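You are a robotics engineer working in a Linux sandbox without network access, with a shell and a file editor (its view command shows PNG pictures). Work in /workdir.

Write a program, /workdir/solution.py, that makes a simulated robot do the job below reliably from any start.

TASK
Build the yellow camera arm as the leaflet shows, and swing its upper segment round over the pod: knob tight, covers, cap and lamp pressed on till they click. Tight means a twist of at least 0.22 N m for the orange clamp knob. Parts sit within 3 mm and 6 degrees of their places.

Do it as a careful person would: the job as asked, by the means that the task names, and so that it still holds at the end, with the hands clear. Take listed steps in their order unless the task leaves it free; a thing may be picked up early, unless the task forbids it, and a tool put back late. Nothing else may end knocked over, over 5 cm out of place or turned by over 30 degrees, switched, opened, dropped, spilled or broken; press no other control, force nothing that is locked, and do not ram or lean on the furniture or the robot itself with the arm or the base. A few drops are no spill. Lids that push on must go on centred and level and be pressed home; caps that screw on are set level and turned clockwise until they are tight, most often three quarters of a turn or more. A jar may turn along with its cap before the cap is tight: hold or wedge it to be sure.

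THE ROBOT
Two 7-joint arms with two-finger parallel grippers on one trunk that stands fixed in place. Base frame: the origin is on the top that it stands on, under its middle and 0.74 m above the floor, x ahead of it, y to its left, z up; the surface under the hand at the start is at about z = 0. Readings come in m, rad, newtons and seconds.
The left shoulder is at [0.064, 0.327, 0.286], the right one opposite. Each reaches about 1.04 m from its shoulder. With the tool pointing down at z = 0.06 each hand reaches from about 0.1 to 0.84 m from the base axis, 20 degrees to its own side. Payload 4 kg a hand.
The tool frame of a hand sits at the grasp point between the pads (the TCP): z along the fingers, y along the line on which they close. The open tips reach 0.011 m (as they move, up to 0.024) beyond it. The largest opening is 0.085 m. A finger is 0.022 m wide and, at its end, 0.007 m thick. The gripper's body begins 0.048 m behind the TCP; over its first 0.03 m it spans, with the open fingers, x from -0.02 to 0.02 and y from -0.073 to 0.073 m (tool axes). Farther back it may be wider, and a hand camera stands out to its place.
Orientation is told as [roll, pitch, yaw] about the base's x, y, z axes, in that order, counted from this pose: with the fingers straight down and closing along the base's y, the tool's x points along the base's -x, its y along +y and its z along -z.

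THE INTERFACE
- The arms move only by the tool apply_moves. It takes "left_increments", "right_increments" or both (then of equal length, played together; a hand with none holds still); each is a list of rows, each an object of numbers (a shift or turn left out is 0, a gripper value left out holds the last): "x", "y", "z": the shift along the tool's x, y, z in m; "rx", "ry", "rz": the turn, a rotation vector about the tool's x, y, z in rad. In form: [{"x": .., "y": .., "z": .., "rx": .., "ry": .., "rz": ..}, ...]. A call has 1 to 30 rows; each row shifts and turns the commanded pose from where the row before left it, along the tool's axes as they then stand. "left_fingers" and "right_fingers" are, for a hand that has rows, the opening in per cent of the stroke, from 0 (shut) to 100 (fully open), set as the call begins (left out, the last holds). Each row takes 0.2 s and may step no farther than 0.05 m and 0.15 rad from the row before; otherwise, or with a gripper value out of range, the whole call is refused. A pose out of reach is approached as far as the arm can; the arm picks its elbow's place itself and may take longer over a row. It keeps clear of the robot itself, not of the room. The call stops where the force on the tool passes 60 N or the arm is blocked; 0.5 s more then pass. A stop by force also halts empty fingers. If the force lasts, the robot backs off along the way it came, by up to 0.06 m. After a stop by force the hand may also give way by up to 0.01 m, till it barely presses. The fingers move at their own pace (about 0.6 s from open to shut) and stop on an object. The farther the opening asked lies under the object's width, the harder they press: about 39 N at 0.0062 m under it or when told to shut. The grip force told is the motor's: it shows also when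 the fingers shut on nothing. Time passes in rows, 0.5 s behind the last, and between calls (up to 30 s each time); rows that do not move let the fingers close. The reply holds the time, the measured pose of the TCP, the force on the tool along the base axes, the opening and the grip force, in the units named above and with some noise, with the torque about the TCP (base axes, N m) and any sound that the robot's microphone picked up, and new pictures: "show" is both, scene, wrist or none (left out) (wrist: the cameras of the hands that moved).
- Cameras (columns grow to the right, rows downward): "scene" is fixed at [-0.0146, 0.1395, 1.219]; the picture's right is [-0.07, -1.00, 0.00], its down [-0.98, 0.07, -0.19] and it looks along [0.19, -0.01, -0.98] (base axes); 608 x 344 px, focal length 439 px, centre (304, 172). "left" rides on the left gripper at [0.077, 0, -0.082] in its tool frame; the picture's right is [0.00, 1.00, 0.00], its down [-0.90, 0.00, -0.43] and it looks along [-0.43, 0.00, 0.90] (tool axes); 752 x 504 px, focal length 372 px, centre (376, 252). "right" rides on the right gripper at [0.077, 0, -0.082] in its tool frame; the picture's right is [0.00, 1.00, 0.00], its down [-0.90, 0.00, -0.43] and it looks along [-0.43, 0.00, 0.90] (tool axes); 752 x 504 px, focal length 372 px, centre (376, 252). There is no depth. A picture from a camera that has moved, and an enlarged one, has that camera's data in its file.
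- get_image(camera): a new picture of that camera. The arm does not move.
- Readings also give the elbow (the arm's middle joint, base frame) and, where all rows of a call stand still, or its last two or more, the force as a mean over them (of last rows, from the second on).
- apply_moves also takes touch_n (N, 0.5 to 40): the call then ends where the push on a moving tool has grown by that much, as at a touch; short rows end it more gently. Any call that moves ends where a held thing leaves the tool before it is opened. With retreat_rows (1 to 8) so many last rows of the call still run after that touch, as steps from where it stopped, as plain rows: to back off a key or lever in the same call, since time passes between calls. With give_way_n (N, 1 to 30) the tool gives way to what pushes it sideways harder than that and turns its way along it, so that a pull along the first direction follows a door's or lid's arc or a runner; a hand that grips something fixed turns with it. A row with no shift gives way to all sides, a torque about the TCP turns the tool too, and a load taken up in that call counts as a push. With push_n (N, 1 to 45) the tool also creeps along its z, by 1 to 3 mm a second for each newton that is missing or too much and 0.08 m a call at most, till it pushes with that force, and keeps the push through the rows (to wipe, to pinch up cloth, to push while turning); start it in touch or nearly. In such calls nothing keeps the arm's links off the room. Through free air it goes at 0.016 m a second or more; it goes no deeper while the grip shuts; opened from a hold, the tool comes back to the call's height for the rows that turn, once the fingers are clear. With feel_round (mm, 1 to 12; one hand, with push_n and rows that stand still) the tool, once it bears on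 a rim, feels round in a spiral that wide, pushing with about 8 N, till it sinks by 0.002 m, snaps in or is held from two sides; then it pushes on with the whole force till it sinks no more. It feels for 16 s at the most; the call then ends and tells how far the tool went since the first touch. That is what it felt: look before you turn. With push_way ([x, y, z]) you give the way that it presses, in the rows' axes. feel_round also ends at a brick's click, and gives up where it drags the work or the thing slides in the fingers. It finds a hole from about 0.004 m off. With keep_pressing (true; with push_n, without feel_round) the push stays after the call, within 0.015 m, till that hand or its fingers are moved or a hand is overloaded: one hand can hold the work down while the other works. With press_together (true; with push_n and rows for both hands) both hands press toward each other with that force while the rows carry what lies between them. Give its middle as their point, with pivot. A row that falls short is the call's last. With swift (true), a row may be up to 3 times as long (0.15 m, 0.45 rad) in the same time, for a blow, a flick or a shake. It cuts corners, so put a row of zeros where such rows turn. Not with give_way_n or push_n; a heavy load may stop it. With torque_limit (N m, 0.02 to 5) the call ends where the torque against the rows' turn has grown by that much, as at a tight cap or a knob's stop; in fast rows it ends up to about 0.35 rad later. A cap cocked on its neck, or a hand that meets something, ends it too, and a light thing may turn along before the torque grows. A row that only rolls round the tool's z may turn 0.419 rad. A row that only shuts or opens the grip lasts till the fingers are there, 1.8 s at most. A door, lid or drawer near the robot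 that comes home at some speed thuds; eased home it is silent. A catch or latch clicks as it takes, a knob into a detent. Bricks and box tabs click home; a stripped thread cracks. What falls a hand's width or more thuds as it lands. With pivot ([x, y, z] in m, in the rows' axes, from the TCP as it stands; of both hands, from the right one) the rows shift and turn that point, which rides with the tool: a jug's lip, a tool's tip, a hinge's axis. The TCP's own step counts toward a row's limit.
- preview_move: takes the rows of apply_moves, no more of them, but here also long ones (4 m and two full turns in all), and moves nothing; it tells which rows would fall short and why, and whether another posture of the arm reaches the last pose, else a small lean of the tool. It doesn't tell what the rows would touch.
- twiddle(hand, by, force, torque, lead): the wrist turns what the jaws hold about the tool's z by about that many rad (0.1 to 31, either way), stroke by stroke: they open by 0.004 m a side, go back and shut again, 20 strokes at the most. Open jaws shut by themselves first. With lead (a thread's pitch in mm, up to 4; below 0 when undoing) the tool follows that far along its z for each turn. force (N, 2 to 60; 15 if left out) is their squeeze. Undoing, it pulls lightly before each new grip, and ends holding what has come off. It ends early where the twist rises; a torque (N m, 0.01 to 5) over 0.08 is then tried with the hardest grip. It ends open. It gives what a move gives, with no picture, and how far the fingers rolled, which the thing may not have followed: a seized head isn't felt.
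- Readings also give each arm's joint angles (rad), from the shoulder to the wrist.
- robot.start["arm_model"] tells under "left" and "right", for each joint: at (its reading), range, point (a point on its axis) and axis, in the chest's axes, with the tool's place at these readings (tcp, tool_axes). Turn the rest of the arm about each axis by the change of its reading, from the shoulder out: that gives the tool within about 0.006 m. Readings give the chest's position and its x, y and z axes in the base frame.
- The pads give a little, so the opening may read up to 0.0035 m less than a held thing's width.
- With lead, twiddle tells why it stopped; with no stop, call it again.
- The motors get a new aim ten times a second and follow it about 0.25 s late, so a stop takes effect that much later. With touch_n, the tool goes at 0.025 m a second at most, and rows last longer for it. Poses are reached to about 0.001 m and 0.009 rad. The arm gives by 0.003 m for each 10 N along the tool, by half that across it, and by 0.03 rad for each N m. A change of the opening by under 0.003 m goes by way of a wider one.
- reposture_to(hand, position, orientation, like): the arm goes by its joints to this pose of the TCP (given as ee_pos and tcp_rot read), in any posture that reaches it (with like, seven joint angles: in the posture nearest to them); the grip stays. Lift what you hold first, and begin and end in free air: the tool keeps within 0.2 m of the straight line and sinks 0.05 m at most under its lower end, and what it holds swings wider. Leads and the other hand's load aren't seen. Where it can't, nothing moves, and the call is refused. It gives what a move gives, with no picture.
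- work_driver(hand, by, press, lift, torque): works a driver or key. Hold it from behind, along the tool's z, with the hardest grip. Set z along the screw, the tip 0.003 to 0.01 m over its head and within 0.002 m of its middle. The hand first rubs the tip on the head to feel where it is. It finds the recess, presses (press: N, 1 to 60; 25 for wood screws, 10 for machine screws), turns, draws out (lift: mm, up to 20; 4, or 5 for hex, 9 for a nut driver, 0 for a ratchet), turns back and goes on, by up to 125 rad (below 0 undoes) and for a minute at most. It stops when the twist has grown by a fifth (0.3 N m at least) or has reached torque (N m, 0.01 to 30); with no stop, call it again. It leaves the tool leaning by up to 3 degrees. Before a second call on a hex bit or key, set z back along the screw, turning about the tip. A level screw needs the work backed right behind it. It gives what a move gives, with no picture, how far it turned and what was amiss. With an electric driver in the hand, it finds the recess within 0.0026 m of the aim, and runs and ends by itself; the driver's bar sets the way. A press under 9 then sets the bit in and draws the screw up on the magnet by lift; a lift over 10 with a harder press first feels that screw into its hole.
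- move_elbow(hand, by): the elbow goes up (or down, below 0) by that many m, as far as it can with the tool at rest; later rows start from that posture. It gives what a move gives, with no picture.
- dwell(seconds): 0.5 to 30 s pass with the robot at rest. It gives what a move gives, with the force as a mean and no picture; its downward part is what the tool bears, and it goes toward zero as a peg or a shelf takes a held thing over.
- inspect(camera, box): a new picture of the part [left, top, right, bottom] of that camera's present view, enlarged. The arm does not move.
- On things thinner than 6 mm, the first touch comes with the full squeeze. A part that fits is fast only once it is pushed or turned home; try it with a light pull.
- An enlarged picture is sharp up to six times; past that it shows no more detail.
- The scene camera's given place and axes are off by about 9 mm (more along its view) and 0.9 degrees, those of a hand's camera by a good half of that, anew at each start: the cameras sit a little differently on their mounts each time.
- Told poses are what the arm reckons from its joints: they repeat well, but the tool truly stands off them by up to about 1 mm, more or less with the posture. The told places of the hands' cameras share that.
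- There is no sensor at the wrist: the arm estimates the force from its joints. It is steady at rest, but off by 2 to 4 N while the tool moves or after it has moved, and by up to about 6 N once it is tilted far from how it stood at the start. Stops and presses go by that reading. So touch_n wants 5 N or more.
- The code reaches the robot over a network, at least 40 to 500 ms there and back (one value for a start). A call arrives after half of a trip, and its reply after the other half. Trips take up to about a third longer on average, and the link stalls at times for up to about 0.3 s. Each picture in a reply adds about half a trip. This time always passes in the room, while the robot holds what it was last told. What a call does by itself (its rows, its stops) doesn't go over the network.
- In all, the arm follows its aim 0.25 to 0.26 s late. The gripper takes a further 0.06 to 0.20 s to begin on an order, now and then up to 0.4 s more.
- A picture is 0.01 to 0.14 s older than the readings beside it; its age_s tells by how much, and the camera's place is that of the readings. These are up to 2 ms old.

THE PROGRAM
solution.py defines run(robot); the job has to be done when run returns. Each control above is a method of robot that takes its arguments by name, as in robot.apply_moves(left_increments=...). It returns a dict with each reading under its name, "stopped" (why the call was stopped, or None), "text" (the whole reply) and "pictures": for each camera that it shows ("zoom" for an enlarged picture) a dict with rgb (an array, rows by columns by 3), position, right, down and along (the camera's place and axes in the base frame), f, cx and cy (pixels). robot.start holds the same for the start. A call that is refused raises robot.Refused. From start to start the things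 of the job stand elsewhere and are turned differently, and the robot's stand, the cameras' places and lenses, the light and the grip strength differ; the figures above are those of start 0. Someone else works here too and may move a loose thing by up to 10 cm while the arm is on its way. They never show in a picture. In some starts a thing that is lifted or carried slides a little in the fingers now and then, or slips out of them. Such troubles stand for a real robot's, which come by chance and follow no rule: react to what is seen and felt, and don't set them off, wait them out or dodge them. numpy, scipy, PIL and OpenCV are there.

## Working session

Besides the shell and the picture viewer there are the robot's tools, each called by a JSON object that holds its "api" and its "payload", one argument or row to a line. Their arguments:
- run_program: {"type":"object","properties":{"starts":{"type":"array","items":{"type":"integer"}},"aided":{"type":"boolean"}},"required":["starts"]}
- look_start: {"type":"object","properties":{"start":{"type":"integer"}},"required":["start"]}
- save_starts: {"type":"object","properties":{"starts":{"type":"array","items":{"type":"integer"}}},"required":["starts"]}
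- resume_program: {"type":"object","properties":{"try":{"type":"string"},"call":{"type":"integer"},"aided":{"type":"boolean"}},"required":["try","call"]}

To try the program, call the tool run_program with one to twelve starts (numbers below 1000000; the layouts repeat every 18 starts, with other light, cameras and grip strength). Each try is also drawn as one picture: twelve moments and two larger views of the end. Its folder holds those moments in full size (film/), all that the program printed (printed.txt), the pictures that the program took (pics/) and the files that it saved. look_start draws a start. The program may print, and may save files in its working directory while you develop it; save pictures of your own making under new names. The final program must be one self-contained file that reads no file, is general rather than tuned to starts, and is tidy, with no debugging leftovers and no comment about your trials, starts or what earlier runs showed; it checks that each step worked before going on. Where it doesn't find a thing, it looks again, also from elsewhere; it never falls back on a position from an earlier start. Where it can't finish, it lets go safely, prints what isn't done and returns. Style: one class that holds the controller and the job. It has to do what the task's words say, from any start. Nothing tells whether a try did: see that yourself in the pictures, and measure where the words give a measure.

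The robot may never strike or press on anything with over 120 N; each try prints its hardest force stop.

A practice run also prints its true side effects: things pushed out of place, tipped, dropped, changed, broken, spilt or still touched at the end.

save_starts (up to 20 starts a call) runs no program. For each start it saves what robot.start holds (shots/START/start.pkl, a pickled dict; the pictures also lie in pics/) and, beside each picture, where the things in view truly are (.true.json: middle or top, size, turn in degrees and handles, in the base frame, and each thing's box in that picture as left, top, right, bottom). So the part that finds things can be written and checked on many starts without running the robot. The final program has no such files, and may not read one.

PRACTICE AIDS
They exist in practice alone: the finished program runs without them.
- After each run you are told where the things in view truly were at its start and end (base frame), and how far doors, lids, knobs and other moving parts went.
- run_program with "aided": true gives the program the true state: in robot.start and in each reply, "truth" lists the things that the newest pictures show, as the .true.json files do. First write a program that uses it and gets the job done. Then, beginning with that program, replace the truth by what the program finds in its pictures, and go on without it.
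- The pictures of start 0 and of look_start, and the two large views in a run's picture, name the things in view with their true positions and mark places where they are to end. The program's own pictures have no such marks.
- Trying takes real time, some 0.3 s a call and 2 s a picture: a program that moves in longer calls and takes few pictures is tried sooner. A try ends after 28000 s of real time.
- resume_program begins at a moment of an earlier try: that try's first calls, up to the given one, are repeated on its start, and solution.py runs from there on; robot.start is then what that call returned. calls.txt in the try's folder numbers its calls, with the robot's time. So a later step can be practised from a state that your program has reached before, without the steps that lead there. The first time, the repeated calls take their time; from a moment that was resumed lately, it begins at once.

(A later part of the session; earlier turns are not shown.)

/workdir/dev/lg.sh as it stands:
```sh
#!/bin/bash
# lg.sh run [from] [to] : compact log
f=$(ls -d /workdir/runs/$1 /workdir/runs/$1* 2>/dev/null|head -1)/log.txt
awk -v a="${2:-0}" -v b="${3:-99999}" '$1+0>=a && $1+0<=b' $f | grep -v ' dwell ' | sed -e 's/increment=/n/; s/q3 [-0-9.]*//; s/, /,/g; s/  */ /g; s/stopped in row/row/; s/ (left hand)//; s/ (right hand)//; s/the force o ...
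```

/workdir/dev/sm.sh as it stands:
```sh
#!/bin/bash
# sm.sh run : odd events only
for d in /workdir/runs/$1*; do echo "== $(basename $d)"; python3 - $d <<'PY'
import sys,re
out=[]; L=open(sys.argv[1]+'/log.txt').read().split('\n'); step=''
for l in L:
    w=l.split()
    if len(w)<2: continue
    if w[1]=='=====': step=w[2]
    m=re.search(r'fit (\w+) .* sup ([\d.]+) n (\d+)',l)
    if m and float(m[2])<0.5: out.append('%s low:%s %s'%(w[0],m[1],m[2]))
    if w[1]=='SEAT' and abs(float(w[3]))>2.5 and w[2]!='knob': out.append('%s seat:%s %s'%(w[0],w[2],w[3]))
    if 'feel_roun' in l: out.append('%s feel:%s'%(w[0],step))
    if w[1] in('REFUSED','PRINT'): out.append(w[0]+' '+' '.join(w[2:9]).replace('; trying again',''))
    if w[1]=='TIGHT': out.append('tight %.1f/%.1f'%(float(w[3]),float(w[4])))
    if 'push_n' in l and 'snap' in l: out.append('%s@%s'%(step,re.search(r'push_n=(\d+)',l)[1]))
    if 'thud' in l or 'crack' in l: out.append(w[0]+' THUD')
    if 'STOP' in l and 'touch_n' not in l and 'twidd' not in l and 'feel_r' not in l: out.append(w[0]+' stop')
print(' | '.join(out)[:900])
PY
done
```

{"api": "run_program", "payload": {
  "starts": [19,21,23,24,26,28,29,31,32,34,35,54],
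  "aided": true
}}

```text
start 19: the program ran to its end; ended at 1128 s after 475 calls; force stops 0; side effects: none; picture: runs/023_start19/film.png
truly, at the start (base frame, m): bronze thrust ring middle [0.168, 0.237, 0.004], turned 122.0 degrees; yellow jointed arm middle [0.171, -0.126, 0.025], turned 67.0 degrees; red locating pin middle [0.585, 0.338, 0.007], turned -4.0 degrees; test pod middle [0.462, -0.202, 0.022], turned 131.0 degrees; thick washer middle [0.33, 0.484, 0.004], turned -96.0 degrees; nylon sleeve middle [0.475, -0.058, 0.015], turned -101.0 degrees; round camera middle [0.226, 0.467, 0.044], turned 69.0 degrees; orange clamp knob middle [0.319, 0.569, 0.014], turned 146.0 degrees; long cable cover middle [0.522, 0.646, 0.007], turned -105.0 degrees; short cable cover middle [0.305, -0.13, 0.007], turned -85.0 degrees; grey elbow cap middle [0.404, -0.117, 0.008], turned -117.0 degrees; camera arm upper segment middle [0.196, -0.067, 0.049], turned to 0.0 degrees (shut 0.0, open 120.0); leaflet middle [0.625, 0.042, 0.133], turned -90.0 degrees; parts holder middle [0.455, 0.48, 0.013], turned -90.0 degrees
truly, at the end (base frame, m): bronze thrust ring middle [0.45, 0.27, 0.084], turned 90.0 degrees; yellow jointed arm middle [0.45, 0.208, 0.113], turned -90.0 degrees; red locating pin middle [0.45, 0.325, 0.106], turned -72.0 degrees; test pod middle [0.348, 0.041, 0.03], turned 152.0 degrees; thick washer middle [0.45, 0.271, 0.142], turned -119.0 degrees; nylon sleeve middle [0.348, 0.041, 0.141], turned -101.0 degrees; round camera middle [0.348, 0.041, 0.154], turned -4.0 degrees; orange clamp knob middle [0.45, 0.27, 0.159], turned 44.0 degrees; long cable cover middle [0.45, 0.184, 0.118], turned -89.0 degrees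; short cable cover middle [0.398, 0.07, 0.149], turned 30.0 degrees; grey elbow cap middle [0.45, 0.1, 0.155], turned -86.0 degrees; green signal lamp middle [0.348, 0.041, 0.205], turned 62.0 degrees
truly, parts that move: camera arm upper segment turns from 0 (shut) to 120 (open) degrees: 0 at the start, 0 to 120.4 on the way, 120.3 at the end
Trouble: the arm slipped out of the fingers.
Trouble: the short slipped out of the fingers.
Trouble: the short slipped out of the fingers.
Trouble: the camera slipped out of the fingers.
The camera arm is built.

start 21: the program ran to its end; ended at 764 s after 364 calls; force stops 0; side effects: none; picture: runs/023_start21/film.png
truly, at the start (base frame, m): bronze thrust ring middle [0.068, 0.103, 0.004], turned -62.0 degrees; yellow jointed arm middle [0.364, -0.259, 0.025], turned -23.0 degrees; red locating pin middle [0.256, -0.001, 0.007], turned 172.0 degrees; test pod middle [0.362, -0.422, 0.022], turned -157.0 degrees; thick washer middle [0.183, 0.019, 0.004], turned 140.0 degrees; nylon sleeve middle [0.227, -0.116, 0.015], turned 40.0 degrees; round camera middle [0.285, 0.194, 0.044], turned 75.0 degrees; orange clamp knob middle [0.098, 0.206, 0.014], turned -105.0 degrees; long cable cover middle [0.206, 0.276, 0.007], turned -76.0 degrees; short cable cover middle [0.163, -0.231, 0.007], turned 31.0 degrees; grey elbow cap middle [0.522, -0.4, 0.008], turned -69.0 degrees; green signal lamp middle [0.292, -0.41, 0.013], turned 51.0 degrees; camera arm upper segment middle [0.422, -0.284, 0.049], turned to 0.0 degrees (shut 0.0, open 120.0); leaflet middle [0.624, -0.13, 0.133], turned -89.0 degrees; pen pot middle [0.675, 0.2, 0.049], turned -90.0 degrees; parts holder middle [0.455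, 0.28, 0.013], turned -90.0 degrees
truly, at the end (base frame, m): bronze thrust ring middle [0.45, 0.07, 0.084], turned -103.0 degrees; yellow jointed arm middle [0.45, 0.008, 0.113], turned -90.0 degrees; red locating pin middle [0.45, 0.125, 0.106], turned 67.0 degrees; test pod middle [0.348, -0.158, 0.03], turned -126.0 degrees; thick washer middle [0.451, 0.071, 0.142], turned 110.0 degrees; nylon sleeve middle [0.347, -0.158, 0.141], turned 10.0 degrees; round camera middle [0.347, -0.158, 0.154], turned 30.0 degrees; orange clamp knob middle [0.45, 0.07, 0.159], turned 174.0 degrees; long cable cover middle [0.45, -0.016, 0.118], turned -90.0 degrees; short cable cover middle [0.397, -0.129, 0.149], turned 29.0 degrees; grey elbow cap middle [0.45, -0.1, 0.155], turned -24.0 degrees; green signal lamp middle [0.347, -0.158, 0.205], turned 95.0 degrees
truly, parts that move: camera arm upper segment turns from 0 (shut) to 120 (open) degrees: 0 at the start, 0 to 120.1 on the way, 119.7 at the end
Trouble: the arm slipped out of the fingers.
The camera arm is built.

start 23: the program ran to its end; ended at 456 s after 263 calls; force stops 0; side effects: none; picture: runs/023_start23/film.png
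truly, at the start (base frame, m): yellow jointed arm middle [-0.17, -0.003, 0.025], turned -80.0 degrees; red locating pin middle [0.294, 0.611, 0.007], turned -8.0 degrees; test pod middle [0.23, -0.173, 0.022], turned 153.0 degrees; thick washer middle [-0.075, 0.577, 0.004], turned 51.0 degrees; nylon sleeve middle [0.327, -0.155, 0.015], turned -162.0 degrees; round camera middle [0.341, 0.443, 0.044], turned 152.0 degrees; long cable cover middle [-0.008, 0.456, 0.007], turned 139.0 degrees; short cable cover middle [0.139, 0.001, 0.007], turned 130.0 degrees; grey elbow cap middle [0.102, -0.127, 0.008], turned 13.0 degrees; green signal lamp middle [-0.058, 0.166, 0.013], turned -165.0 degrees; leaflet middle [0.374, 0.105, 0.133], turned -90.0 degrees; insulating tape middle [0.4, 0.58, 0.01], turned -90.0 degrees; box of wood screws middle [0.41, 0.72, 0.026], turned -84.0 degrees; pen pot middle [0.425, 0.45, 0.049], turned -90.0 degrees; parts holder middle [0.205, 0.53, 0.013], turned -90.0 degrees; tape measure middle [0.425, -0.21, 0.033], turned -110.0 degrees
truly, at the end (base frame, m): bronze thrust ring middle [0.2, 0.32, 0.084], turned 142.0 degrees; yellow jointed arm middle [0.061, 0.725, 0.025], turned -165.0 degrees; red locating pin middle [0.294, 0.611, 0.007], turned -8.0 degrees; test pod middle [0.097, 0.092, 0.03], turned -178.0 degrees; thick washer middle [-0.075, 0.577, 0.004], turned 51.0 degrees; nylon sleeve middle [0.327, -0.155, 0.015], turned -162.0 degrees; round camera middle [0.341, 0.443, 0.044], turned 152.0 degrees; long cable cover middle [-0.008, 0.456, 0.007], turned 139.0 degrees; short cable cover middle [0.139, 0.001, 0.007], turned 130.0 degrees; grey elbow cap middle [0.102, -0.127, 0.008], turned 13.0 degrees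; green signal lamp middle [-0.058, 0.166, 0.013], turned -165.0 degrees
truly, parts that move: camera arm upper segment turns from 0 (shut) to 120 (open) degrees: 0 at the start, 0 to 0.7 on the way, 0.2 at the end
Trouble: the fingers missed the arm.
Trouble: the fingers missed the arm.
Trouble: the fingers missed the arm.
Trouble: the fingers missed the arm.
Trouble: the fingers missed the arm.
Trouble: the fingers missed the arm.
Trouble: the fingers missed the arm.
Trouble: the fingers missed the arm.
Trouble: the fingers missed the arm.
Trouble: the fingers missed the arm.
Trouble: the fingers missed the arm.
Trouble: the fingers missed the arm.
Trouble: the fingers missed the arm.
Not done: arm, pin, swing, washer, knob, cap, short, long, sleeve, camera, lamp.

start 24: the program ran to its end; ended at 755 s after 366 calls; force stops 0; side effects: none; picture: runs/023_start24/film.png
truly, at the start (base frame, m): bronze thrust ring middle [0.116, 0.154, 0.004], turned 79.0 degrees; yellow jointed arm middle [0.23, -0.319, 0.025], turned 67.0 degrees; red locating pin middle [0.495, 0.212, 0.009], turned 83.0 degrees; test pod middle [0.407, -0.468, 0.022], turned 78.0 degrees; thick washer middle [0.561, 0.062, 0.004], turned -99.0 degrees; nylon sleeve middle [0.179, -0.148, 0.015], turned -162.0 degrees; round camera middle [0.306, 0.115, 0.044], turned 160.0 degrees; orange clamp knob middle [0.203, 0.085, 0.014], turned -21.0 degrees; long cable cover middle [0.404, 0.35, 0.007], turned 3.0 degrees; short cable cover middle [0.268, -0.564, 0.007], turned -162.0 degrees; grey elbow cap middle [0.189, -0.519, 0.008], turned -91.0 degrees; green signal lamp middle [0.371, -0.345, 0.013], turned -59.0 degrees; leaflet middle [0.624, -0.245,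 0.133], turned -90.0 degrees; two-way radio middle [0.67, -0.68, 0.093], turned -78.0 degrees; tape measure middle [0.675, -0.56, 0.033], turned -110.0 degrees; camera arm upper segment middle [0.255, -0.261, 0.049], turned to 0.0 degrees (shut 0.0, open 120.0)
truly, at the end (base frame, m): yellow jointed arm middle [0.45, -0.092, 0.113], turned -90.0 degrees; red locating pin middle [0.45, 0.025, 0.106], turned 21.0 degrees; test pod middle [0.348, -0.259, 0.03], turned 94.0 degrees; nylon sleeve middle [0.349, -0.26, 0.141], turned 168.0 degrees; round camera middle [0.348, -0.26, 0.154], turned 160.0 degrees; orange clamp knob middle [0.45, -0.03, 0.159], turned -113.0 degrees; long cable cover middle [0.45, -0.116, 0.118], turned -90.0 degrees; short cable cover middle [0.399, -0.23, 0.149], turned -150.0 degrees; grey elbow cap middle [0.451, -0.2, 0.155], turned -16.0 degrees; green signal lamp middle [0.348, -0.26, 0.205], turned -60.0 degrees
truly, parts that move: camera arm upper segment turns from 0 (shut) to 120 (open) degrees: 0 at the start, 0 to 120.4 on the way, 120.4 at the end
Trouble: the fingers missed the long.
The camera arm is built.

start 26: the program ran to its end; ended at 769 s after 376 calls; force stops 0; side effects: none; picture: runs/023_start26/film.png
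truly, at the start (base frame, m): bronze thrust ring middle [0.247, 0.18, 0.004], turned 87.0 degrees; yellow jointed arm middle [0.169, -0.094, 0.025], turned 117.0 degrees; red locating pin middle [0.334, 0.271, 0.007], turned 85.0 degrees; test pod middle [0.256, -0.327, 0.022], turned -87.0 degrees; thick washer middle [0.237, 0.109, 0.004], turned -38.0 degrees; nylon sleeve middle [0.458, -0.472, 0.015], turned 118.0 degrees; round camera middle [0.136, 0.252, 0.044], turned -131.0 degrees; orange clamp knob middle [0.331, 0.384, 0.014], turned -41.0 degrees; long cable cover middle [0.268, 0.527, 0.007], turned 2.0 degrees; short cable cover middle [0.355, -0.392, 0.007], turned -166.0 degrees; grey elbow cap middle [0.456, -0.274, 0.008], turned 66.0 degrees; green signal lamp middle [0.465, -0.335, 0.013], turned -145.0 degrees; leaflet middle [0.619, -0.029, 0.133], turned -90.0 degrees; camera arm upper segment middle [0.14, -0.038, 0.049], turned to 0.0 degrees (shut 0.0, open 120.0)
truly, at the end (base frame, m): yellow jointed arm middle [0.451, 0.108, 0.113], turned -90.0 degrees; red locating pin middle [0.449, 0.225, 0.106], turned -154.0 degrees; test pod middle [0.348, -0.06, 0.03], turned -72.0 degrees; thick washer middle [0.45, 0.171, 0.142], turned -45.0 degrees; nylon sleeve middle [0.35, -0.059, 0.141], turned -180.0 degrees; round camera middle [0.35, -0.058, 0.154], turned -175.0 degrees; orange clamp knob middle [0.45, 0.17, 0.159], turned -14.0 degrees; long cable cover middle [0.451, 0.084, 0.118], turned -89.0 degrees; short cable cover middle [0.4, -0.03, 0.149], turned -151.0 degrees; grey elbow cap middle [0.452, 0.0, 0.155], turned 82.0 degrees; green signal lamp middle [0.35, -0.058, 0.205], turned -99.0 degrees
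truly, parts that move: camera arm upper segment turns from 0 (shut) to 120 (open) degrees: 0 at the start, 0 to 119.9 on the way, 119.6 at the end
The camera arm is built.

start 28: the program ran to its end; ended at 801 s after 351 calls; force stops 0; side effects: none; picture: runs/023_start28/film.png
truly, at the start (base frame, m): bronze thrust ring middle [0.316, 0.412, 0.004], turned -158.0 degrees; yellow jointed arm middle [0.118, -0.059, 0.025], turned 88.0 degrees; red locating pin middle [0.232, 0.15, 0.007], turned -63.0 degrees; test pod middle [0.449, -0.373, 0.022], turned 43.0 degrees; thick washer middle [0.55, 0.356, 0.004], turned -106.0 degrees; nylon sleeve middle [0.263, -0.03, 0.015], turned 156.0 degrees; round camera middle [0.579, 0.443, 0.044], turned 132.0 degrees; orange clamp knob middle [0.27, 0.651, 0.014], turned -86.0 degrees; long cable cover middle [0.233, 0.311, 0.007], turned -86.0 degrees; short cable cover middle [0.221, -0.155, 0.007], turned -169.0 degrees; grey elbow cap middle [0.38, -0.125, 0.008], turned 150.0 degrees; green signal lamp middle [0.489, -0.196, 0.013], turned 54.0 degrees; leaflet middle [0.617, 0.056, 0.133], turned -89.0 degrees; parts holder middle [0.455, 0.48, 0.013], turned -90.0 degrees
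truly, at the end (base frame, m): yellow jointed arm middle [0.45, 0.208, 0.113], turned -90.0 degrees; red locating pin middle [0.45, 0.325, 0.106], turned 113.0 degrees; test pod middle [0.346, 0.041, 0.03], turned 103.0 degrees; thick washer middle [0.451, 0.27, 0.142], turned -121.0 degrees; nylon sleeve middle [0.349, 0.041, 0.141], turned 125.0 degrees; round camera middle [0.348, 0.041, 0.154], turned 87.0 degrees; orange clamp knob middle [0.45, 0.27, 0.159], turned 140.0 degrees; long cable cover middle [0.45, 0.184, 0.118], turned -90.0 degrees; short cable cover middle [0.399, 0.07, 0.149], turned -150.0 degrees; grey elbow cap middle [0.451, 0.1, 0.155], turned -180.0 degrees; green signal lamp middle [0.348, 0.041, 0.205], turned 67.0 degrees
truly, parts that move: camera arm upper segment turns from 0 (shut) to 120 (open) degrees: 0 at the start, 0 to 120.3 on the way, 120.1 at the end
Trouble: the long slipped out of the fingers.
The camera arm is built.

start 29: the program ran to its end; ended at 719 s after 347 calls; force stops 0; side effects: none; picture: runs/023_start29/film.png
truly, at the start (base frame, m): bronze thrust ring middle [0.209, 0.093, 0.004], turned 166.0 degrees; yellow jointed arm middle [0.136, -0.139, 0.025], turned -78.0 degrees; red locating pin middle [0.563, 0.259, 0.007], turned 149.0 degrees; test pod middle [0.38, -0.229, 0.022], turned 56.0 degrees; thick washer middle [0.251, 0.259, 0.004], turned 31.0 degrees; nylon sleeve middle [0.245, -0.302, 0.015], turned 71.0 degrees; round camera middle [0.249, 0.325, 0.044], turned -155.0 degrees; orange clamp knob middle [0.232, 0.185, 0.014], turned -168.0 degrees; long cable cover middle [0.557, 0.433, 0.007], turned 124.0 degrees; short cable cover middle [0.359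, -0.416, 0.007], turned -132.0 degrees; grey elbow cap middle [0.346, -0.336, 0.008], turned -34.0 degrees; green signal lamp middle [0.251, -0.148, 0.013], turned -108.0 degrees; leaflet middle [0.616, -0.046, 0.133], turned -92.0 degrees; parts holder middle [0.455, 0.33, 0.013], turned -90.0 degrees; pen pot middle [0.675, 0.25, 0.049], turned -90.0 degrees; camera arm upper segment middle [0.149, -0.201, 0.049], turned to 0.0 degrees (shut 0.0, open 120.0)
truly, at the end (base frame, m): bronze thrust ring middle [0.45, 0.12, 0.084], turned 134.0 degrees; yellow jointed arm middle [0.45, 0.057, 0.113], turned -90.0 degrees; red locating pin middle [0.45, 0.175, 0.106], turned 37.0 degrees; test pod middle [0.348, -0.109, 0.03], turned 72.0 degrees; thick washer middle [0.45, 0.121, 0.142], turned 1.0 degrees; nylon sleeve middle [0.346, -0.107, 0.141], turned 69.0 degrees; round camera middle [0.346, -0.107, 0.154], turned 160.0 degrees; orange clamp knob middle [0.45, 0.12, 0.159], turned 98.0 degrees; long cable cover middle [0.45, 0.034, 0.118], turned 90.0 degrees; short cable cover middle [0.397, -0.079, 0.149], turned -151.0 degrees; grey elbow cap middle [0.449, -0.05, 0.155], turned 10.0 degrees; green signal lamp middle [0.346, -0.107, 0.205], turned -108.0 degrees
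truly, parts that move: camera arm upper segment turns from 0 (shut) to 120 (open) degrees: 0 at the start, 0 to 120.1 on the way, 119.3 at the end
The camera arm is built.

start 31: the program ran to its end; ended at 737 s after 333 calls; force stops 0; side effects: none; picture: runs/023_start31/film.png
truly, at the start (base frame, m): bronze thrust ring middle [0.151, -0.293, 0.004], turned 126.0 degrees; yellow jointed arm middle [0.501, -0.577, 0.025], turned 160.0 degrees; test pod middle [0.641, -0.523, 0.022], turned 84.0 degrees; thick washer middle [0.178, -0.183, 0.004], turned -172.0 degrees; nylon sleeve middle [0.266, -0.368, 0.015], turned -65.0 degrees; round camera middle [0.284, 0.126, 0.044], turned -32.0 degrees; orange clamp knob middle [-0.014, 0.173, 0.014], turned -69.0 degrees; long cable cover middle [-0.005, -0.162, 0.007], turned 4.0 degrees; short cable cover middle [0.743, -0.353, 0.007], turned 128.0 degrees; grey elbow cap middle [0.485, -0.39, 0.008], turned 79.0 degrees; green signal lamp middle [0.54, -0.351, 0.013], turned -42.0 degrees; camera arm upper segment middle [0.442, -0.555, 0.049], turned to 0.0 degrees (shut 0.0, open 120.0); leaflet middle [0.574, -0.053, 0.133], turned -47.0 degrees; pen pot middle [0.407, 0.194, 0.049], turned -45.0 degrees
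truly, at the end (base frame, m): bronze thrust ring middle [0.339, -0.057, 0.084], turned 143.0 degrees; yellow jointed arm middle [0.383, -0.101, 0.113], turned -45.0 degrees; red locating pin middle [0.301, -0.017, 0.106], turned -56.0 degrees; test pod middle [0.429, -0.291, 0.03], turned 100.0 degrees; thick washer middle [0.339, -0.056, 0.142], turned -158.0 degrees; nylon sleeve middle [0.428, -0.291, 0.141], turned -46.0 degrees; round camera middle [0.428, -0.291, 0.154], turned -150.0 degrees; orange clamp knob middle [0.339, -0.057, 0.159], turned -170.0 degrees; long cable cover middle [0.4, -0.117, 0.118], turned -45.0 degrees; short cable cover middle [0.444, -0.235, 0.149], turned 75.0 degrees; grey elbow cap middle [0.459, -0.177, 0.155], turned 124.0 degrees; green signal lamp middle [0.428, -0.291, 0.205], turned -40.0 degrees
truly, parts that move: camera arm upper segment turns from 0 (shut) to 120 (open) degrees: 0 at the start, 0 to 120.9 on the way, 120.2 at the end
The camera arm is built.

start 32: the program ran to its end; ended at 906 s after 431 calls; force stops 0; side effects: none; picture: runs/023_start32/film.png
truly, at the start (base frame, m): bronze thrust ring middle [0.068, 0.168, 0.004], turned -124.0 degrees; yellow jointed arm middle [0.169, -0.538, 0.025], turned -86.0 degrees; red locating pin middle [0.197, -0.091, 0.011], turned -149.0 degrees; test pod middle [0.317, -0.511, 0.022], turned -121.0 degrees; thick washer middle [0.042, -0.231, 0.004], turned 21.0 degrees; nylon sleeve middle [0.26, -0.621, 0.015], turned 99.0 degrees; round camera middle [0.268, 0.055, 0.044], turned 101.0 degrees; orange clamp knob middle [0.107, -0.168, 0.014], turned -12.0 degrees; long cable cover middle [0.003, -0.102, 0.007], turned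 -83.0 degrees; short cable cover middle [0.0, -0.478, 0.007], turned 57.0 degrees; grey elbow cap middle [0.385, -0.608, 0.008], turned -73.0 degrees; green signal lamp middle [0.149, -0.239, 0.013], turned 124.0 degrees; pen pot middle [0.575, 0.0, 0.049], turned -90.0 degrees; leaflet middle [0.526, -0.359, 0.133], turned -89.0 degrees; insulating tape middle [0.55, 0.13, 0.01], turned -90.0 degrees; parts holder middle [0.355, 0.08, 0.013], turned -90.0 degrees
truly, at the end (base frame, m): yellow jointed arm middle [0.351, -0.192, 0.113], turned -90.0 degrees; red locating pin middle [0.349, -0.075, 0.106], turned 77.0 degrees; test pod middle [0.249, -0.359, 0.03], turned -45.0 degrees; thick washer middle [0.351, -0.13, 0.142], turned 45.0 degrees; nylon sleeve middle [0.25, -0.36, 0.141], turned 142.0 degrees; round camera middle [0.25, -0.36, 0.154], turned 56.0 degrees; orange clamp knob middle [0.35, -0.13, 0.159], turned -42.0 degrees; long cable cover middle [0.351, -0.216, 0.118], turned -89.0 degrees; short cable cover middle [0.3, -0.33, 0.149], turned -150.0 degrees; grey elbow cap middle [0.351, -0.3, 0.155], turned -43.0 degrees; green signal lamp middle [0.25, -0.36, 0.205], turned -146.0 degrees
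truly, parts that move: camera arm upper segment turns from 0 (shut) to 120 (open) degrees: 0 at the start, 0 to 120.9 on the way, 120.2 at the end
Trouble: the arm is not where it was seen.
Trouble: the sleeve slipped out of the fingers.
The camera arm is built.

start 34: the program ran to its end; ended at 752 s after 337 calls; force stops 0; side effects: none; picture: runs/023_start34/film.png
truly, at the start (base frame, m): bronze thrust ring middle [0.438, -0.047, 0.004], turned 3.0 degrees; yellow jointed arm middle [0.044, -0.616, 0.025], turned 68.0 degrees; red locating pin middle [0.149, -0.032, 0.007], turned -7.0 degrees; test pod middle [0.32, -0.577, 0.022], turned -176.0 degrees; thick washer middle [0.186, 0.059, 0.004], turned -47.0 degrees; nylon sleeve middle [0.333, -0.478, 0.015], turned 99.0 degrees; round camera middle [0.478, 0.042, 0.044], turned -3.0 degrees; orange clamp knob middle [0.094, -0.177, 0.014], turned 113.0 degrees; long cable cover middle [0.22, 0.215, 0.007], turned -31.0 degrees; grey elbow cap middle [0.049, -0.445, 0.008], turned -84.0 degrees; green signal lamp middle [0.368, -0.423, 0.013], turned 57.0 degrees; leaflet middle [0.522, -0.313, 0.133], turned -91.0 degrees; pen pot middle [0.575, 0.0, 0.049], turned -90.0 degrees; parts holder middle [0.355, 0.08, 0.013], turned -90.0 degrees; insulating tape middle [0.55, 0.13, 0.01], turned -90.0 degrees
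truly, at the end (base frame, m): yellow jointed arm middle [0.349, -0.193, 0.113], turned -91.0 degrees; red locating pin middle [0.351, -0.075, 0.106], turned -10.0 degrees; test pod middle [0.249, -0.36, 0.03], turned -128.0 degrees; thick washer middle [0.351, -0.129, 0.142], turned -91.0 degrees; nylon sleeve middle [0.244, -0.357, 0.141], turned 69.0 degrees; round camera middle [0.244, -0.357, 0.154], turned -49.0 degrees; orange clamp knob middle [0.35, -0.13, 0.159], turned 95.0 degrees; long cable cover middle [0.349, -0.216, 0.118], turned -90.0 degrees; short cable cover middle [0.295, -0.329, 0.149], turned 29.0 degrees; grey elbow cap middle [0.347, -0.3, 0.155], turned -85.0 degrees; green signal lamp middle [0.244, -0.357, 0.205], turned 86.0 degrees
truly, parts that move: camera arm upper segment turns from 0 (shut) to 120 (open) degrees: 0 at the start, 0 to 121.2 on the way, 119.8 at the end
The camera arm is built.

start 35: the program ran to its end; ended at 786 s after 379 calls; force stops 0; side effects: none; picture: runs/023_start35/film.png
truly, at the start (base frame, m): bronze thrust ring middle [0.191, 0.18, 0.004], turned -23.0 degrees; yellow jointed arm middle [0.313, -0.419, 0.025], turned 2.0 degrees; red locating pin middle [0.321, 0.376, 0.007], turned -56.0 degrees; test pod middle [0.234, -0.336, 0.022], turned 160.0 degrees; thick washer middle [0.243, 0.439, 0.004], turned 63.0 degrees; nylon sleeve middle [0.134, 0.099, 0.015], turned 67.0 degrees; round camera middle [0.494, 0.518, 0.044], turned 121.0 degrees; long cable cover middle [0.187, 0.27, 0.007], turned 153.0 degrees; short cable cover middle [0.416, -0.275, 0.007], turned 39.0 degrees; grey elbow cap middle [0.285, -0.239, 0.008], turned -132.0 degrees; green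 signal lamp middle [0.214, -0.006, 0.013], turned 6.0 degrees; leaflet middle [0.575, -0.013, 0.133], turned -90.0 degrees; tape measure middle [0.625, -0.31, 0.033], turned -110.0 degrees; camera arm upper segment middle [0.376, -0.416, 0.049], turned to 0.0 degrees (shut 0.0, open 120.0); pen pot middle [0.625, 0.35, 0.049], turned -90.0 degrees; parts holder middle [0.405, 0.43, 0.013], turned -90.0 degrees
truly, at the end (base frame, m): yellow jointed arm middle [0.401, 0.158, 0.113], turned -90.0 degrees; red locating pin middle [0.4, 0.275, 0.106], turned 39.0 degrees; test pod middle [0.298, -0.01, 0.03], turned 175.0 degrees; thick washer middle [0.4, 0.22, 0.142], turned 34.0 degrees; nylon sleeve middle [0.301, -0.011, 0.141], turned 128.0 degrees; round camera middle [0.3, -0.011, 0.154], turned 57.0 degrees; orange clamp knob middle [0.4, 0.22, 0.159], turned -145.0 degrees; long cable cover middle [0.401, 0.134, 0.118], turned 90.0 degrees; short cable cover middle [0.35, 0.019, 0.149], turned 30.0 degrees; grey elbow cap middle [0.401, 0.05, 0.155], turned -101.0 degrees; green signal lamp middle [0.3, -0.011, 0.205], turned 21.0 degrees
truly, parts that move: camera arm upper segment turns from 0 (shut) to 120 (open) degrees: 0 at the start, 0 to 120.7 on the way, 120.5 at the end
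Trouble: the fingers missed the short.
The camera arm is built.

start 54: the program ran to its end; ended at 1764 s after 776 calls; force stops 0; side effects: none; picture: runs/023_start54/film.png
truly, at the start (base frame, m): bronze thrust ring middle [0.153, 0.243, 0.004], turned 167.0 degrees; yellow jointed arm middle [0.322, -0.25, 0.025], turned -63.0 degrees; red locating pin middle [0.341, 0.431, 0.007], turned -141.0 degrees; test pod middle [0.412, -0.449, 0.022], turned -97.0 degrees; thick washer middle [0.437, 0.51, 0.004], turned -132.0 degrees; nylon sleeve middle [0.086, -0.172, 0.015], turned 97.0 degrees; round camera middle [0.166, 0.316, 0.044], turned 138.0 degrees; orange clamp knob middle [0.251, 0.262, 0.014], turned 94.0 degrees; long cable cover middle [0.267, 0.521, 0.007], turned -76.0 degrees; short cable cover middle [0.205, 0.036, 0.007], turned -1.0 degrees; grey elbow cap middle [0.253, 0.099, 0.008], turned -119.0 degrees; green signal lamp middle [0.191, -0.121, 0.013], turned 177.0 degrees; parts holder middle [0.455, 0.38, 0.013], turned -90.0 degrees; leaflet middle [0.624, -0.045, 0.133], turned -90.0 degrees; camera arm upper segment middle [0.351, -0.307, 0.049], turned to 0.0 degrees (shut 0.0, open 120.0); pen pot middle [0.675, 0.3, 0.049], turned -90.0 degrees
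truly, at the end (base frame, m): yellow jointed arm middle [0.45, 0.108, 0.113], turned -90.0 degrees; red locating pin middle [0.45, 0.225, 0.106], turned 24.0 degrees; test pod middle [0.348, -0.06, 0.03], turned -91.0 degrees; thick washer middle [0.45, 0.17, 0.142], turned -177.0 degrees; nylon sleeve middle [0.086, -0.172, 0.015], turned 97.0 degrees; round camera middle [0.166, 0.316, 0.044], turned 138.0 degrees; orange clamp knob middle [0.45, 0.17, 0.159], turned 25.0 degrees; long cable cover middle [0.267, 0.521, 0.007], turned -76.0 degrees; short cable cover middle [0.398, -0.03, 0.151], turned -149.0 degrees; grey elbow cap middle [0.45, 0.0, 0.155], turned -152.0 degrees; green signal lamp middle [0.191, -0.121, 0.013], turned 177.0 degrees
truly, parts that move: camera arm upper segment turns from 0 (shut) to 120 (open) degrees: 0 at the start, 0 to 120 on the way, 120 at the end
Trouble: the pod slipped out of the fingers.
Trouble: the pod is not where it was seen.
Trouble: the pod is not where it was seen.
Trouble: the pod is not where it was seen.
Trouble: the fingers missed the cap.
Trouble: the short slipped out of the fingers.
Trouble: the fingers missed the short.
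Trouble: the fingers missed the short.
Trouble: the fingers missed the short.
Trouble: the fingers missed the short.
Trouble: the short is not where it was seen.
Trouble: the fingers missed the short.
Trouble: the fingers missed the short.
Trouble: the short is not where it was seen.
Trouble: no hand can get at the short.
Trouble: the fingers missed the short.
Trouble: the short is not where it was seen.
Trouble: the fingers missed the short.
Trouble: the fingers missed the short.
Not done: short, long, sleeve, camera, lamp.
```

```bash
cd /workdir; dev/sm.sh 023 | cut -c1-600; grep -n "PRINT\|=====" runs/023_start23/log.txt | head -12
```

```text
== 023_start19
182.1 Trouble: the arm slipped out of the | 311.9 reposture_to it found no way there; nothing | 729.7 Trouble: the short slipped out of the | 803.1 low:short 0.41 | 803.1 low:short 0.37 | 803.1 low:short 0.42 | 883.4 low:short 0.39 | 902.2 Trouble: the short slipped out of the | 913.9 low:short 0.41 | 1027.7 Trouble: the camera slipped out of the | lamp@13 | 1127.6 The camera arm is built.
== 023_start21
123.4 Trouble: the arm slipped out of the | 225.7 reposture_to it found no way there; nothing | 323.7 low:knob 0.35 | 323.7 low:knob 0.33 | 323.7 low:knob 0.35 | 323.7 low:knob 0.33 | 323.7 low:knob 0.34 | 323.7 low:knob 0.36 | 323.7 low:knob 0.30 | 323.7 low:knob 0.29 | 323.7 low:knob 0.26 | 323.7 low:knob 0.29 | 323.7 low:knob 0.31 | 323.7 low:knob 0.31 | 323.7 low:knob 0.30 | 323.7 low:knob 0.31 | 323.7 low:knob 0.31 | 323.7 low:knob 0.21 | 323.7 low:knob 0.24 | 323.7 low:knob 0.22 | 323.7 low:knob 0.20 | 323.7 low:knob 0.22 | 323.7 low:knob 0.18 | 323.7 low:knob 0.19 | 323.7 low:knob 0.18 
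== 023_start23
169.5 low:arm 0.37 | 169.5 low:arm 0.49 | 221.0 Trouble: the fingers missed the arm. | 240.0 Trouble: the fingers missed the arm. | 257.8 Trouble: the fingers missed the arm. | 276.1 Trouble: the fingers missed the arm. | 293.6 Trouble: the fingers missed the arm. | 311.3 Trouble: the fingers missed the arm. | 328.4 Trouble: the fingers missed the arm. | 346.3 Trouble: the fingers missed the arm. | 364.2 Trouble: the fingers missed the arm. | 382.2 Trouble: the fingers missed the arm. | 399.5 Trouble: the fingers missed the arm. | 417.1 Trouble: the fingers missed the arm. | 435.8 Trouble: the
== 023_start24
625.6 Trouble: the fingers missed the long. | 633.9 low:long 0.34 | 755.0 The camera arm is built.
== 023_start26
241.5 low:lower 0.45 | 352.3 low:knob 0.28 | 352.3 low:knob 0.28 | 352.3 low:knob 0.29 | 352.3 low:knob 0.21 | 352.3 low:knob 0.24 | 352.3 low:knob 0.26 | 352.3 low:knob 0.25 | 352.3 low:knob 0.29 | 352.3 low:knob 0.25 | 352.3 low:knob 0.29 | 352.3 low:knob 0.31 | 352.3 low:knob 0.31 | 352.3 low:knob 0.30 | 352.3 low:knob 0.29 | 352.3 low:knob 0.24 | 352.3 low:knob 0.14 | 352.3 low:knob 0.14 | 352.3 low:knob 0.14 | 352.3 low:knob 0.13 | 352.3 low:knob 0.13 | 352.3 low:knob 0.12 | 352.3 low:knob 0.13 | 352.3 low:knob 0.12 | 352.3 low:knob 0.12 | 352.3 low:knob 0.14 | 352.3 low:knob 0.13 | 352.3
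== 023_start28
cap@13 | 646.0 Trouble: the long slipped out of the | 658.7 low:long 0.44 | long@13 | lamp@13 | 800.9 The camera arm is built.
== 023_start29
202.5 reposture_to it found no way there; nothing | 206.6 reposture_to it found no way there; nothing | 719.5 The camera arm is built.
== 023_start31
161.2 low:pin 0.42 | 167.0 low:pin 0.44 | cap@13 | lamp@13 | 736.8 The camera arm is built.
== 023_start32
129.2 low:arm 0.02 | 129.2 Trouble: the arm is not where it | 202.5 seat:arm 31.0 | 219.3 stop | 221.6 low:arm 0.45 | cap@13 | 650.8 low:short 0.49 | 740.5 Trouble: the sleeve slipped out of the | 748.6 low:sleeve 0.16 | 748.6 low:sleeve 0.17 | 748.6 low:sleeve 0.12 | 748.6 low:sleeve 0.15 | 748.6 low:sleeve 0.12 | 748.6 low:sleeve 0.12 | 748.6 low:sleeve 0.12 | 748.6 low:sleeve 0.13 | 748.6 low:sleeve 0.14 | 748.6 low:sleeve 0.10 | 748.6 low:sleeve 0.11 | 748.6 low:sleeve 0.19 | 748.6 low:sleeve 0.16 | 748.6 low:sleeve 0.10 | 748.6 low:sleeve 0.29 | 748.6 low:sleeve 0.16 | 788.9 low:sleeve 0.
== 023_start34
194.5 reposture_to it found no way there; nothing | 199.4 reposture_to it found no way there; nothing | 622.5 seat:short 3.1 | 752.3 The camera arm is built.
== 023_start35
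195.3 reposture_to it found no way there; nothing | 197.6 reposture_to it found no way there; nothing | 215.3 feel:pin | 324.9 low:knob 0.29 | 324.9 low:knob 0.29 | 324.9 low:knob 0.24 | 324.9 low:knob 0.22 | 324.9 low:knob 0.24 | 324.9 low:knob 0.23 | 324.9 low:knob 0.23 | 324.9 low:knob 0.26 | 324.9 low:knob 0.25 | 324.9 low:knob 0.29 | 324.9 low:knob 0.31 | 324.9 low:knob 0.33 | 324.9 low:knob 0.34 | 324.9 low:knob 0.30 | 324.9 low:knob 0.29 | 324.9 low:knob 0.14 | 324.9 low:knob 0.14 | 324.9 low:knob 0.12 | 324.9 low:knob 0.16 | 324.9 low:knob 0.15 | 324.9 low:knob 0.13 | 324.9 low:knob 0.
== 023_start54
84.2 Trouble: the pod slipped out of the | 140.9 low:pod 0.28 | 140.9 low:pod 0.17 | 140.9 low:pod 0.15 | 140.9 low:pod 0.13 | 140.9 low:pod 0.16 | 140.9 low:pod 0.19 | 140.9 low:pod 0.15 | 140.9 low:pod 0.14 | 140.9 low:pod 0.13 | 140.9 low:pod 0.12 | 140.9 low:pod 0.13 | 140.9 low:pod 0.12 | 140.9 low:pod 0.12 | 140.9 low:pod 0.13 | 140.9 low:pod 0.13 | 140.9 low:pod 0.12 | 140.9 low:pod 0.26 | 149.8 low:pod 0.08 | 149.8 Trouble: the pod is not where it | 216.9 low:pod 0.28 | 216.9 low:pod 0.19 | 216.9 low:pod 0.13 | 216.9 low:pod 0.14 | 216.9 low:pod 0.20 | 216.9 low:pod 0.18 | 216.9 low:po
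26:  56.2 ===== pod #24
49:  85.9 ===== ring #43
77: 143.6 ===== arm #67
106: 200.9 ===== arm #90
122: 221.0 PRINT Trouble: the fingers missed the arm.
123: 221.0 ===== arm #103
139: 240.0 PRINT Trouble: the fingers missed the arm.
140: 240.0 ===== arm #116
156: 257.8 PRINT Trouble: the fingers missed the arm.
157: 257.8 ===== arm #129
173: 276.1 PRINT Trouble: the fingers missed the arm.
174: 276.1 ===== arm #142
```

```bash
cd /workdir; W=170 dev/lg.sh 023_start23 160 241; cat dev/vv.py
```

```text
 161.1 #72 apply l n8 p [-180.0,57.0,101.4] w64.8 g0 F [-0.4,0.0,0.5] 
 162.2 VIEW 13 left zoom 1.1
 162.2 fit arm [1.3,0.7,0.0,0.0,0.0,0.4] sup 0.72 n 493 err [-0.5,-0.0,0.0] tilt 0
 163.6 #75 apply l n2 p [-181.5,58.7,46.2] w64.8 g0 F [-0.3,0.2,0.7] 
 165.1 #76 apply l n4 touch_n=8.0 p [-181.3,58.6,27.3] w64.8 g0 F [-0.8,-1.9,0.2] 
 166.9 #77 apply l n1 fingers=0.0 p [-181.1,58.6,27.4] w50.8 g42 F [1.0,-1.0,1.9] 
 168.3 #78 apply l n4 p [-181.7,57.9,88.0] w50.8 g42 F [1.0,-1.6,-3.4] 
 169.5 VIEW 14 left zoom 1.0
 169.5 fit arm [-2.0,-0.2,0.2,0.1,-3.9,0.1] sup 0.37 n 318 err [-0.7,0.3,24.5] tilt 18
 169.5 fit arm [-3.1,0.0,-1.6,0.0,14.6,0.0] sup 0.49 n 317 err [0.0,-1.9,6.1] tilt 18
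 169.5 fit arm [0.6,-0.1,2.2,0.0,3.4,-0.1] sup 0.64 n 328 err [-0.2,-0.9,-0.0] tilt 18
 176.0 #81 apply l n16 p [-421.0,20.4,573.3] w50.8 g42 F [-2.1,-1.7,-4.6] 
 178.7 #82 apply l n10 p [-261.8,137.0,264.1] w50.8 g42 F [-1.0,-1.5,-3.6] 
 180.2 #83 apply l n4 p [-122.9,190.0,321.0] w50.8 g42 F [0.0,-2.0,-5.0] 
 183.8 #84 repos l p [192.8,135.4,630.0] w50.8 g41 F [-0.2,-2.3,-5.2] 
 189.6 #85 repos l p [287.7,483.3,472.1] w50.8 g41 F [0.1,-1.6,-5.2] 
 194.4 #86 repos l p [127.2,738.4,86.7] w50.8 g42 F [1.1,-0.7,-0.6] 
 195.8 #87 apply l n3 p [127.6,738.8,41.2] w50.8 g42 F [0.4,0.0,-2.4] 
 198.0 #88 apply l n6 touch_n=6.0 p [127.5,737.9,27.5] w50.8 g42 F [-0.8,-1.5,-0.2] STOP row 6: touch
 199.3 #89 apply l n1 fingers=71.53 p [127.4,738.1,27.5] w60.8 g0 F [-1.2,-1.1,0.9] 
 200.9 #90 apply l n5 p [127.3,739.6,86.9] w60.8 g0 F [-0.7,-1.4,0.1] 
 200.9 LOSE arm
 200.9 ===== arm #90
 203.4 #91 apply l n9 p [65.3,721.6,320.2] w60.8 g0 F [0.6,-1.8,0.4] 
 204.7 #92 apply l n1 fingers=100.0 p [65.4,721.8,320.1] w85.2 g0 F [0.5,-1.2,0.5] 
 205.9 VIEW 15 left zoom 1.0
 205.9 SEEN long95 wash95 shor93 hold89 cap88 came88 pin78@84 knob76 lamp75 arm74 slee74
 205.9 PLAN arm True [0.0,0.0] lean 0 ('left',3.6,30.0)
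 209.4 #95 apply l n1 fingers=76.24 p [65.4,721.8,320.1] w65.2 g0 F [0.0,-1.0,-0.1] 
 212.1 #96 apply l n10 p [23.6,709.9,93.0] w65.2 g0 F [0.3,-1.3,0.5] 
 213.3 VIEW 16 left zoom 1.0
 213.3 fit arm [0.7,-0.1,0.0,0.0,0.0,-0.1] sup 0.83 n 318 err [-0.2,-0.1,0.0] tilt 0
 214.7 #99 apply l n2 p [50.0,717.8,44.2] w65.2 g0 F [0.7,-2.0,-0.1] 
 216.2 #100 apply l n4 touch_n=8.0 p [60.3,720.2,29.0] w65.2 g0 F [-0.7,-2.4,-0.2] 
 217.9 #101 apply l n1 fingers=0.0 p [59.8,720.0,29.1] w58.8 g38 F [-0.5,-2.3,0.7] 
 219.5 #102 apply l n1 fingers=76.24 p [60.6,721.0,29.1] w64.4 g0 F [-0.4,-1.6,-0.8] 
 221.0 #103 apply l n4 p [21.8,709.7,93.6] w64.4 g0 F [-1.7,-1.0,0.1] 
 221.0 LOSE arm
 221.0 PRINT Trouble: the fingers missed the arm.
 221.0 ===== arm #103
 223.1 #104 apply l n6 p [0.8,683.3,310.9] w64.4 g0 F [0.6,-1.8,-0.6] 
 224.3 #105 apply l n1 fingers=100.0 p [0.8,683.2,310.9] w85.2 g0 F [0.1,-1.0,-0.1] 
 225.5 VIEW 17 left zoom 1.0
 225.5 SEEN long95 wash95 shor93 hold89 cap88 came88 pin78@84 arm77 knob76 lamp75 slee74
 225.5 PLAN arm True [0.0,0.0] lean 0 ('left',3.6,30.0)
 229.2 #108 apply l n1 fingers=76.24 p [0.8,683.2,310.8] w65.2 g0 F [-1.0,-0.8,-0.9] 
 231.3 #109 apply l n6 p [23.4,711.3,93.1] w65.2 g0 F [-0.8,-2.2,1.1] 
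 232.4 VIEW 18 left zoom 1.0
 232.4 fit arm [-0.0,-0.9,0.0,0.0,0.0,0.1] sup 0.77 n 313 err [0.2,0.1,0.0] tilt 0
 233.8 #112 apply l n2 p [51.1,718.2,45.3] w65.2 g0 F [0.3,-1.2,-0.6] 
 235.3 #113 apply l n4 touch_n=8.0 p [59.5,720.4,28.3] w65.2 g0 F [0.3,-2.9,0.6] 
 236.9 #114 apply l n1 fingers=0.0 p [59.5,721.2,28.9] w58.8 g37 F [-0.4,-1.5,4.6] 
 238.6 #115 apply l n1 fingers=76.24 p [59.5,721.1,28.8] w65.2 g0 F [-0.2,-1.5,0.0] 
 240.0 #116 apply l n4 p [24.0,710.9,93.6] w65.2 g0 F [0.7,-1.4,-0.7] 
 240.0 LOSE arm
 240.0 PRINT Trouble: the fingers missed the arm.
 240.0 ===== arm #116
"""vv.py run n[:name] ... : views with the model drawn on (poses as they stood before the fit)"""
from off import *
def getv(run,n):
    d=pickle.load(open((glob.glob('/workdir/runs/%s/v%03d.pkl'%(run,n))+glob.glob('/workdir/runs/%s*/v%03d.pkl'%(run,n)))[0],'rb')); v=Record(**d)
    if v.rgb.ndim<3: v.rgb=cv2.imdecode(v.rgb,1)
    v.image=cv2.GaussianBlur(np.sqrt(v.rgb.astype('f4')/255),(0,0),0.7); return v
if __name__=='__main__':
  ims=[];names=[]; n_=len(sys.argv)-2; W=752 if n_<=4 else 600 if n_<=9 else 450; H=W*504//752
  for a in sys.argv[2:]:
    run=sys.argv[1]
    if '/' in a: run,a=a.split('/')
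    n,*nm=a.split(':'); v=getv(run,int(n)); P=dict(v.poses)
    if v.held: P[v.held]=v.tool@v.hold
    nm=[x for x in nm if x in P]
    ims.append(draw(v,[(SHAPES[x],P[x]) for x in nm],crop=False,size=(W,H)) if nm else cv2.resize((255*(v.rgb/255.)**0.75).astype('u1'),(W,H),interpolation=cv2.INTER_AREA)); names.append(a)
  if os.path.exists('/workdir/dev/t.png'): os.remove('/workdir/dev/t.png')
  sheet(ims,min(n_,2 if n_<=4 else 3 if n_<=9 else 4),(W,H),names)
```

```bash
cd /workdir/dev; python3 vv.py 023_start23 15:arm 16:arm 16 13; ls ../runs/023_start23/film
```

```text
00_0s.png
01_25s.png
02_50s.png
03_68s.png
04_96s.png
05_130s.png
06_170s.png
07_212s.png
08_266s.png
09_311s.png
10_386s.png
11_456s.png
```

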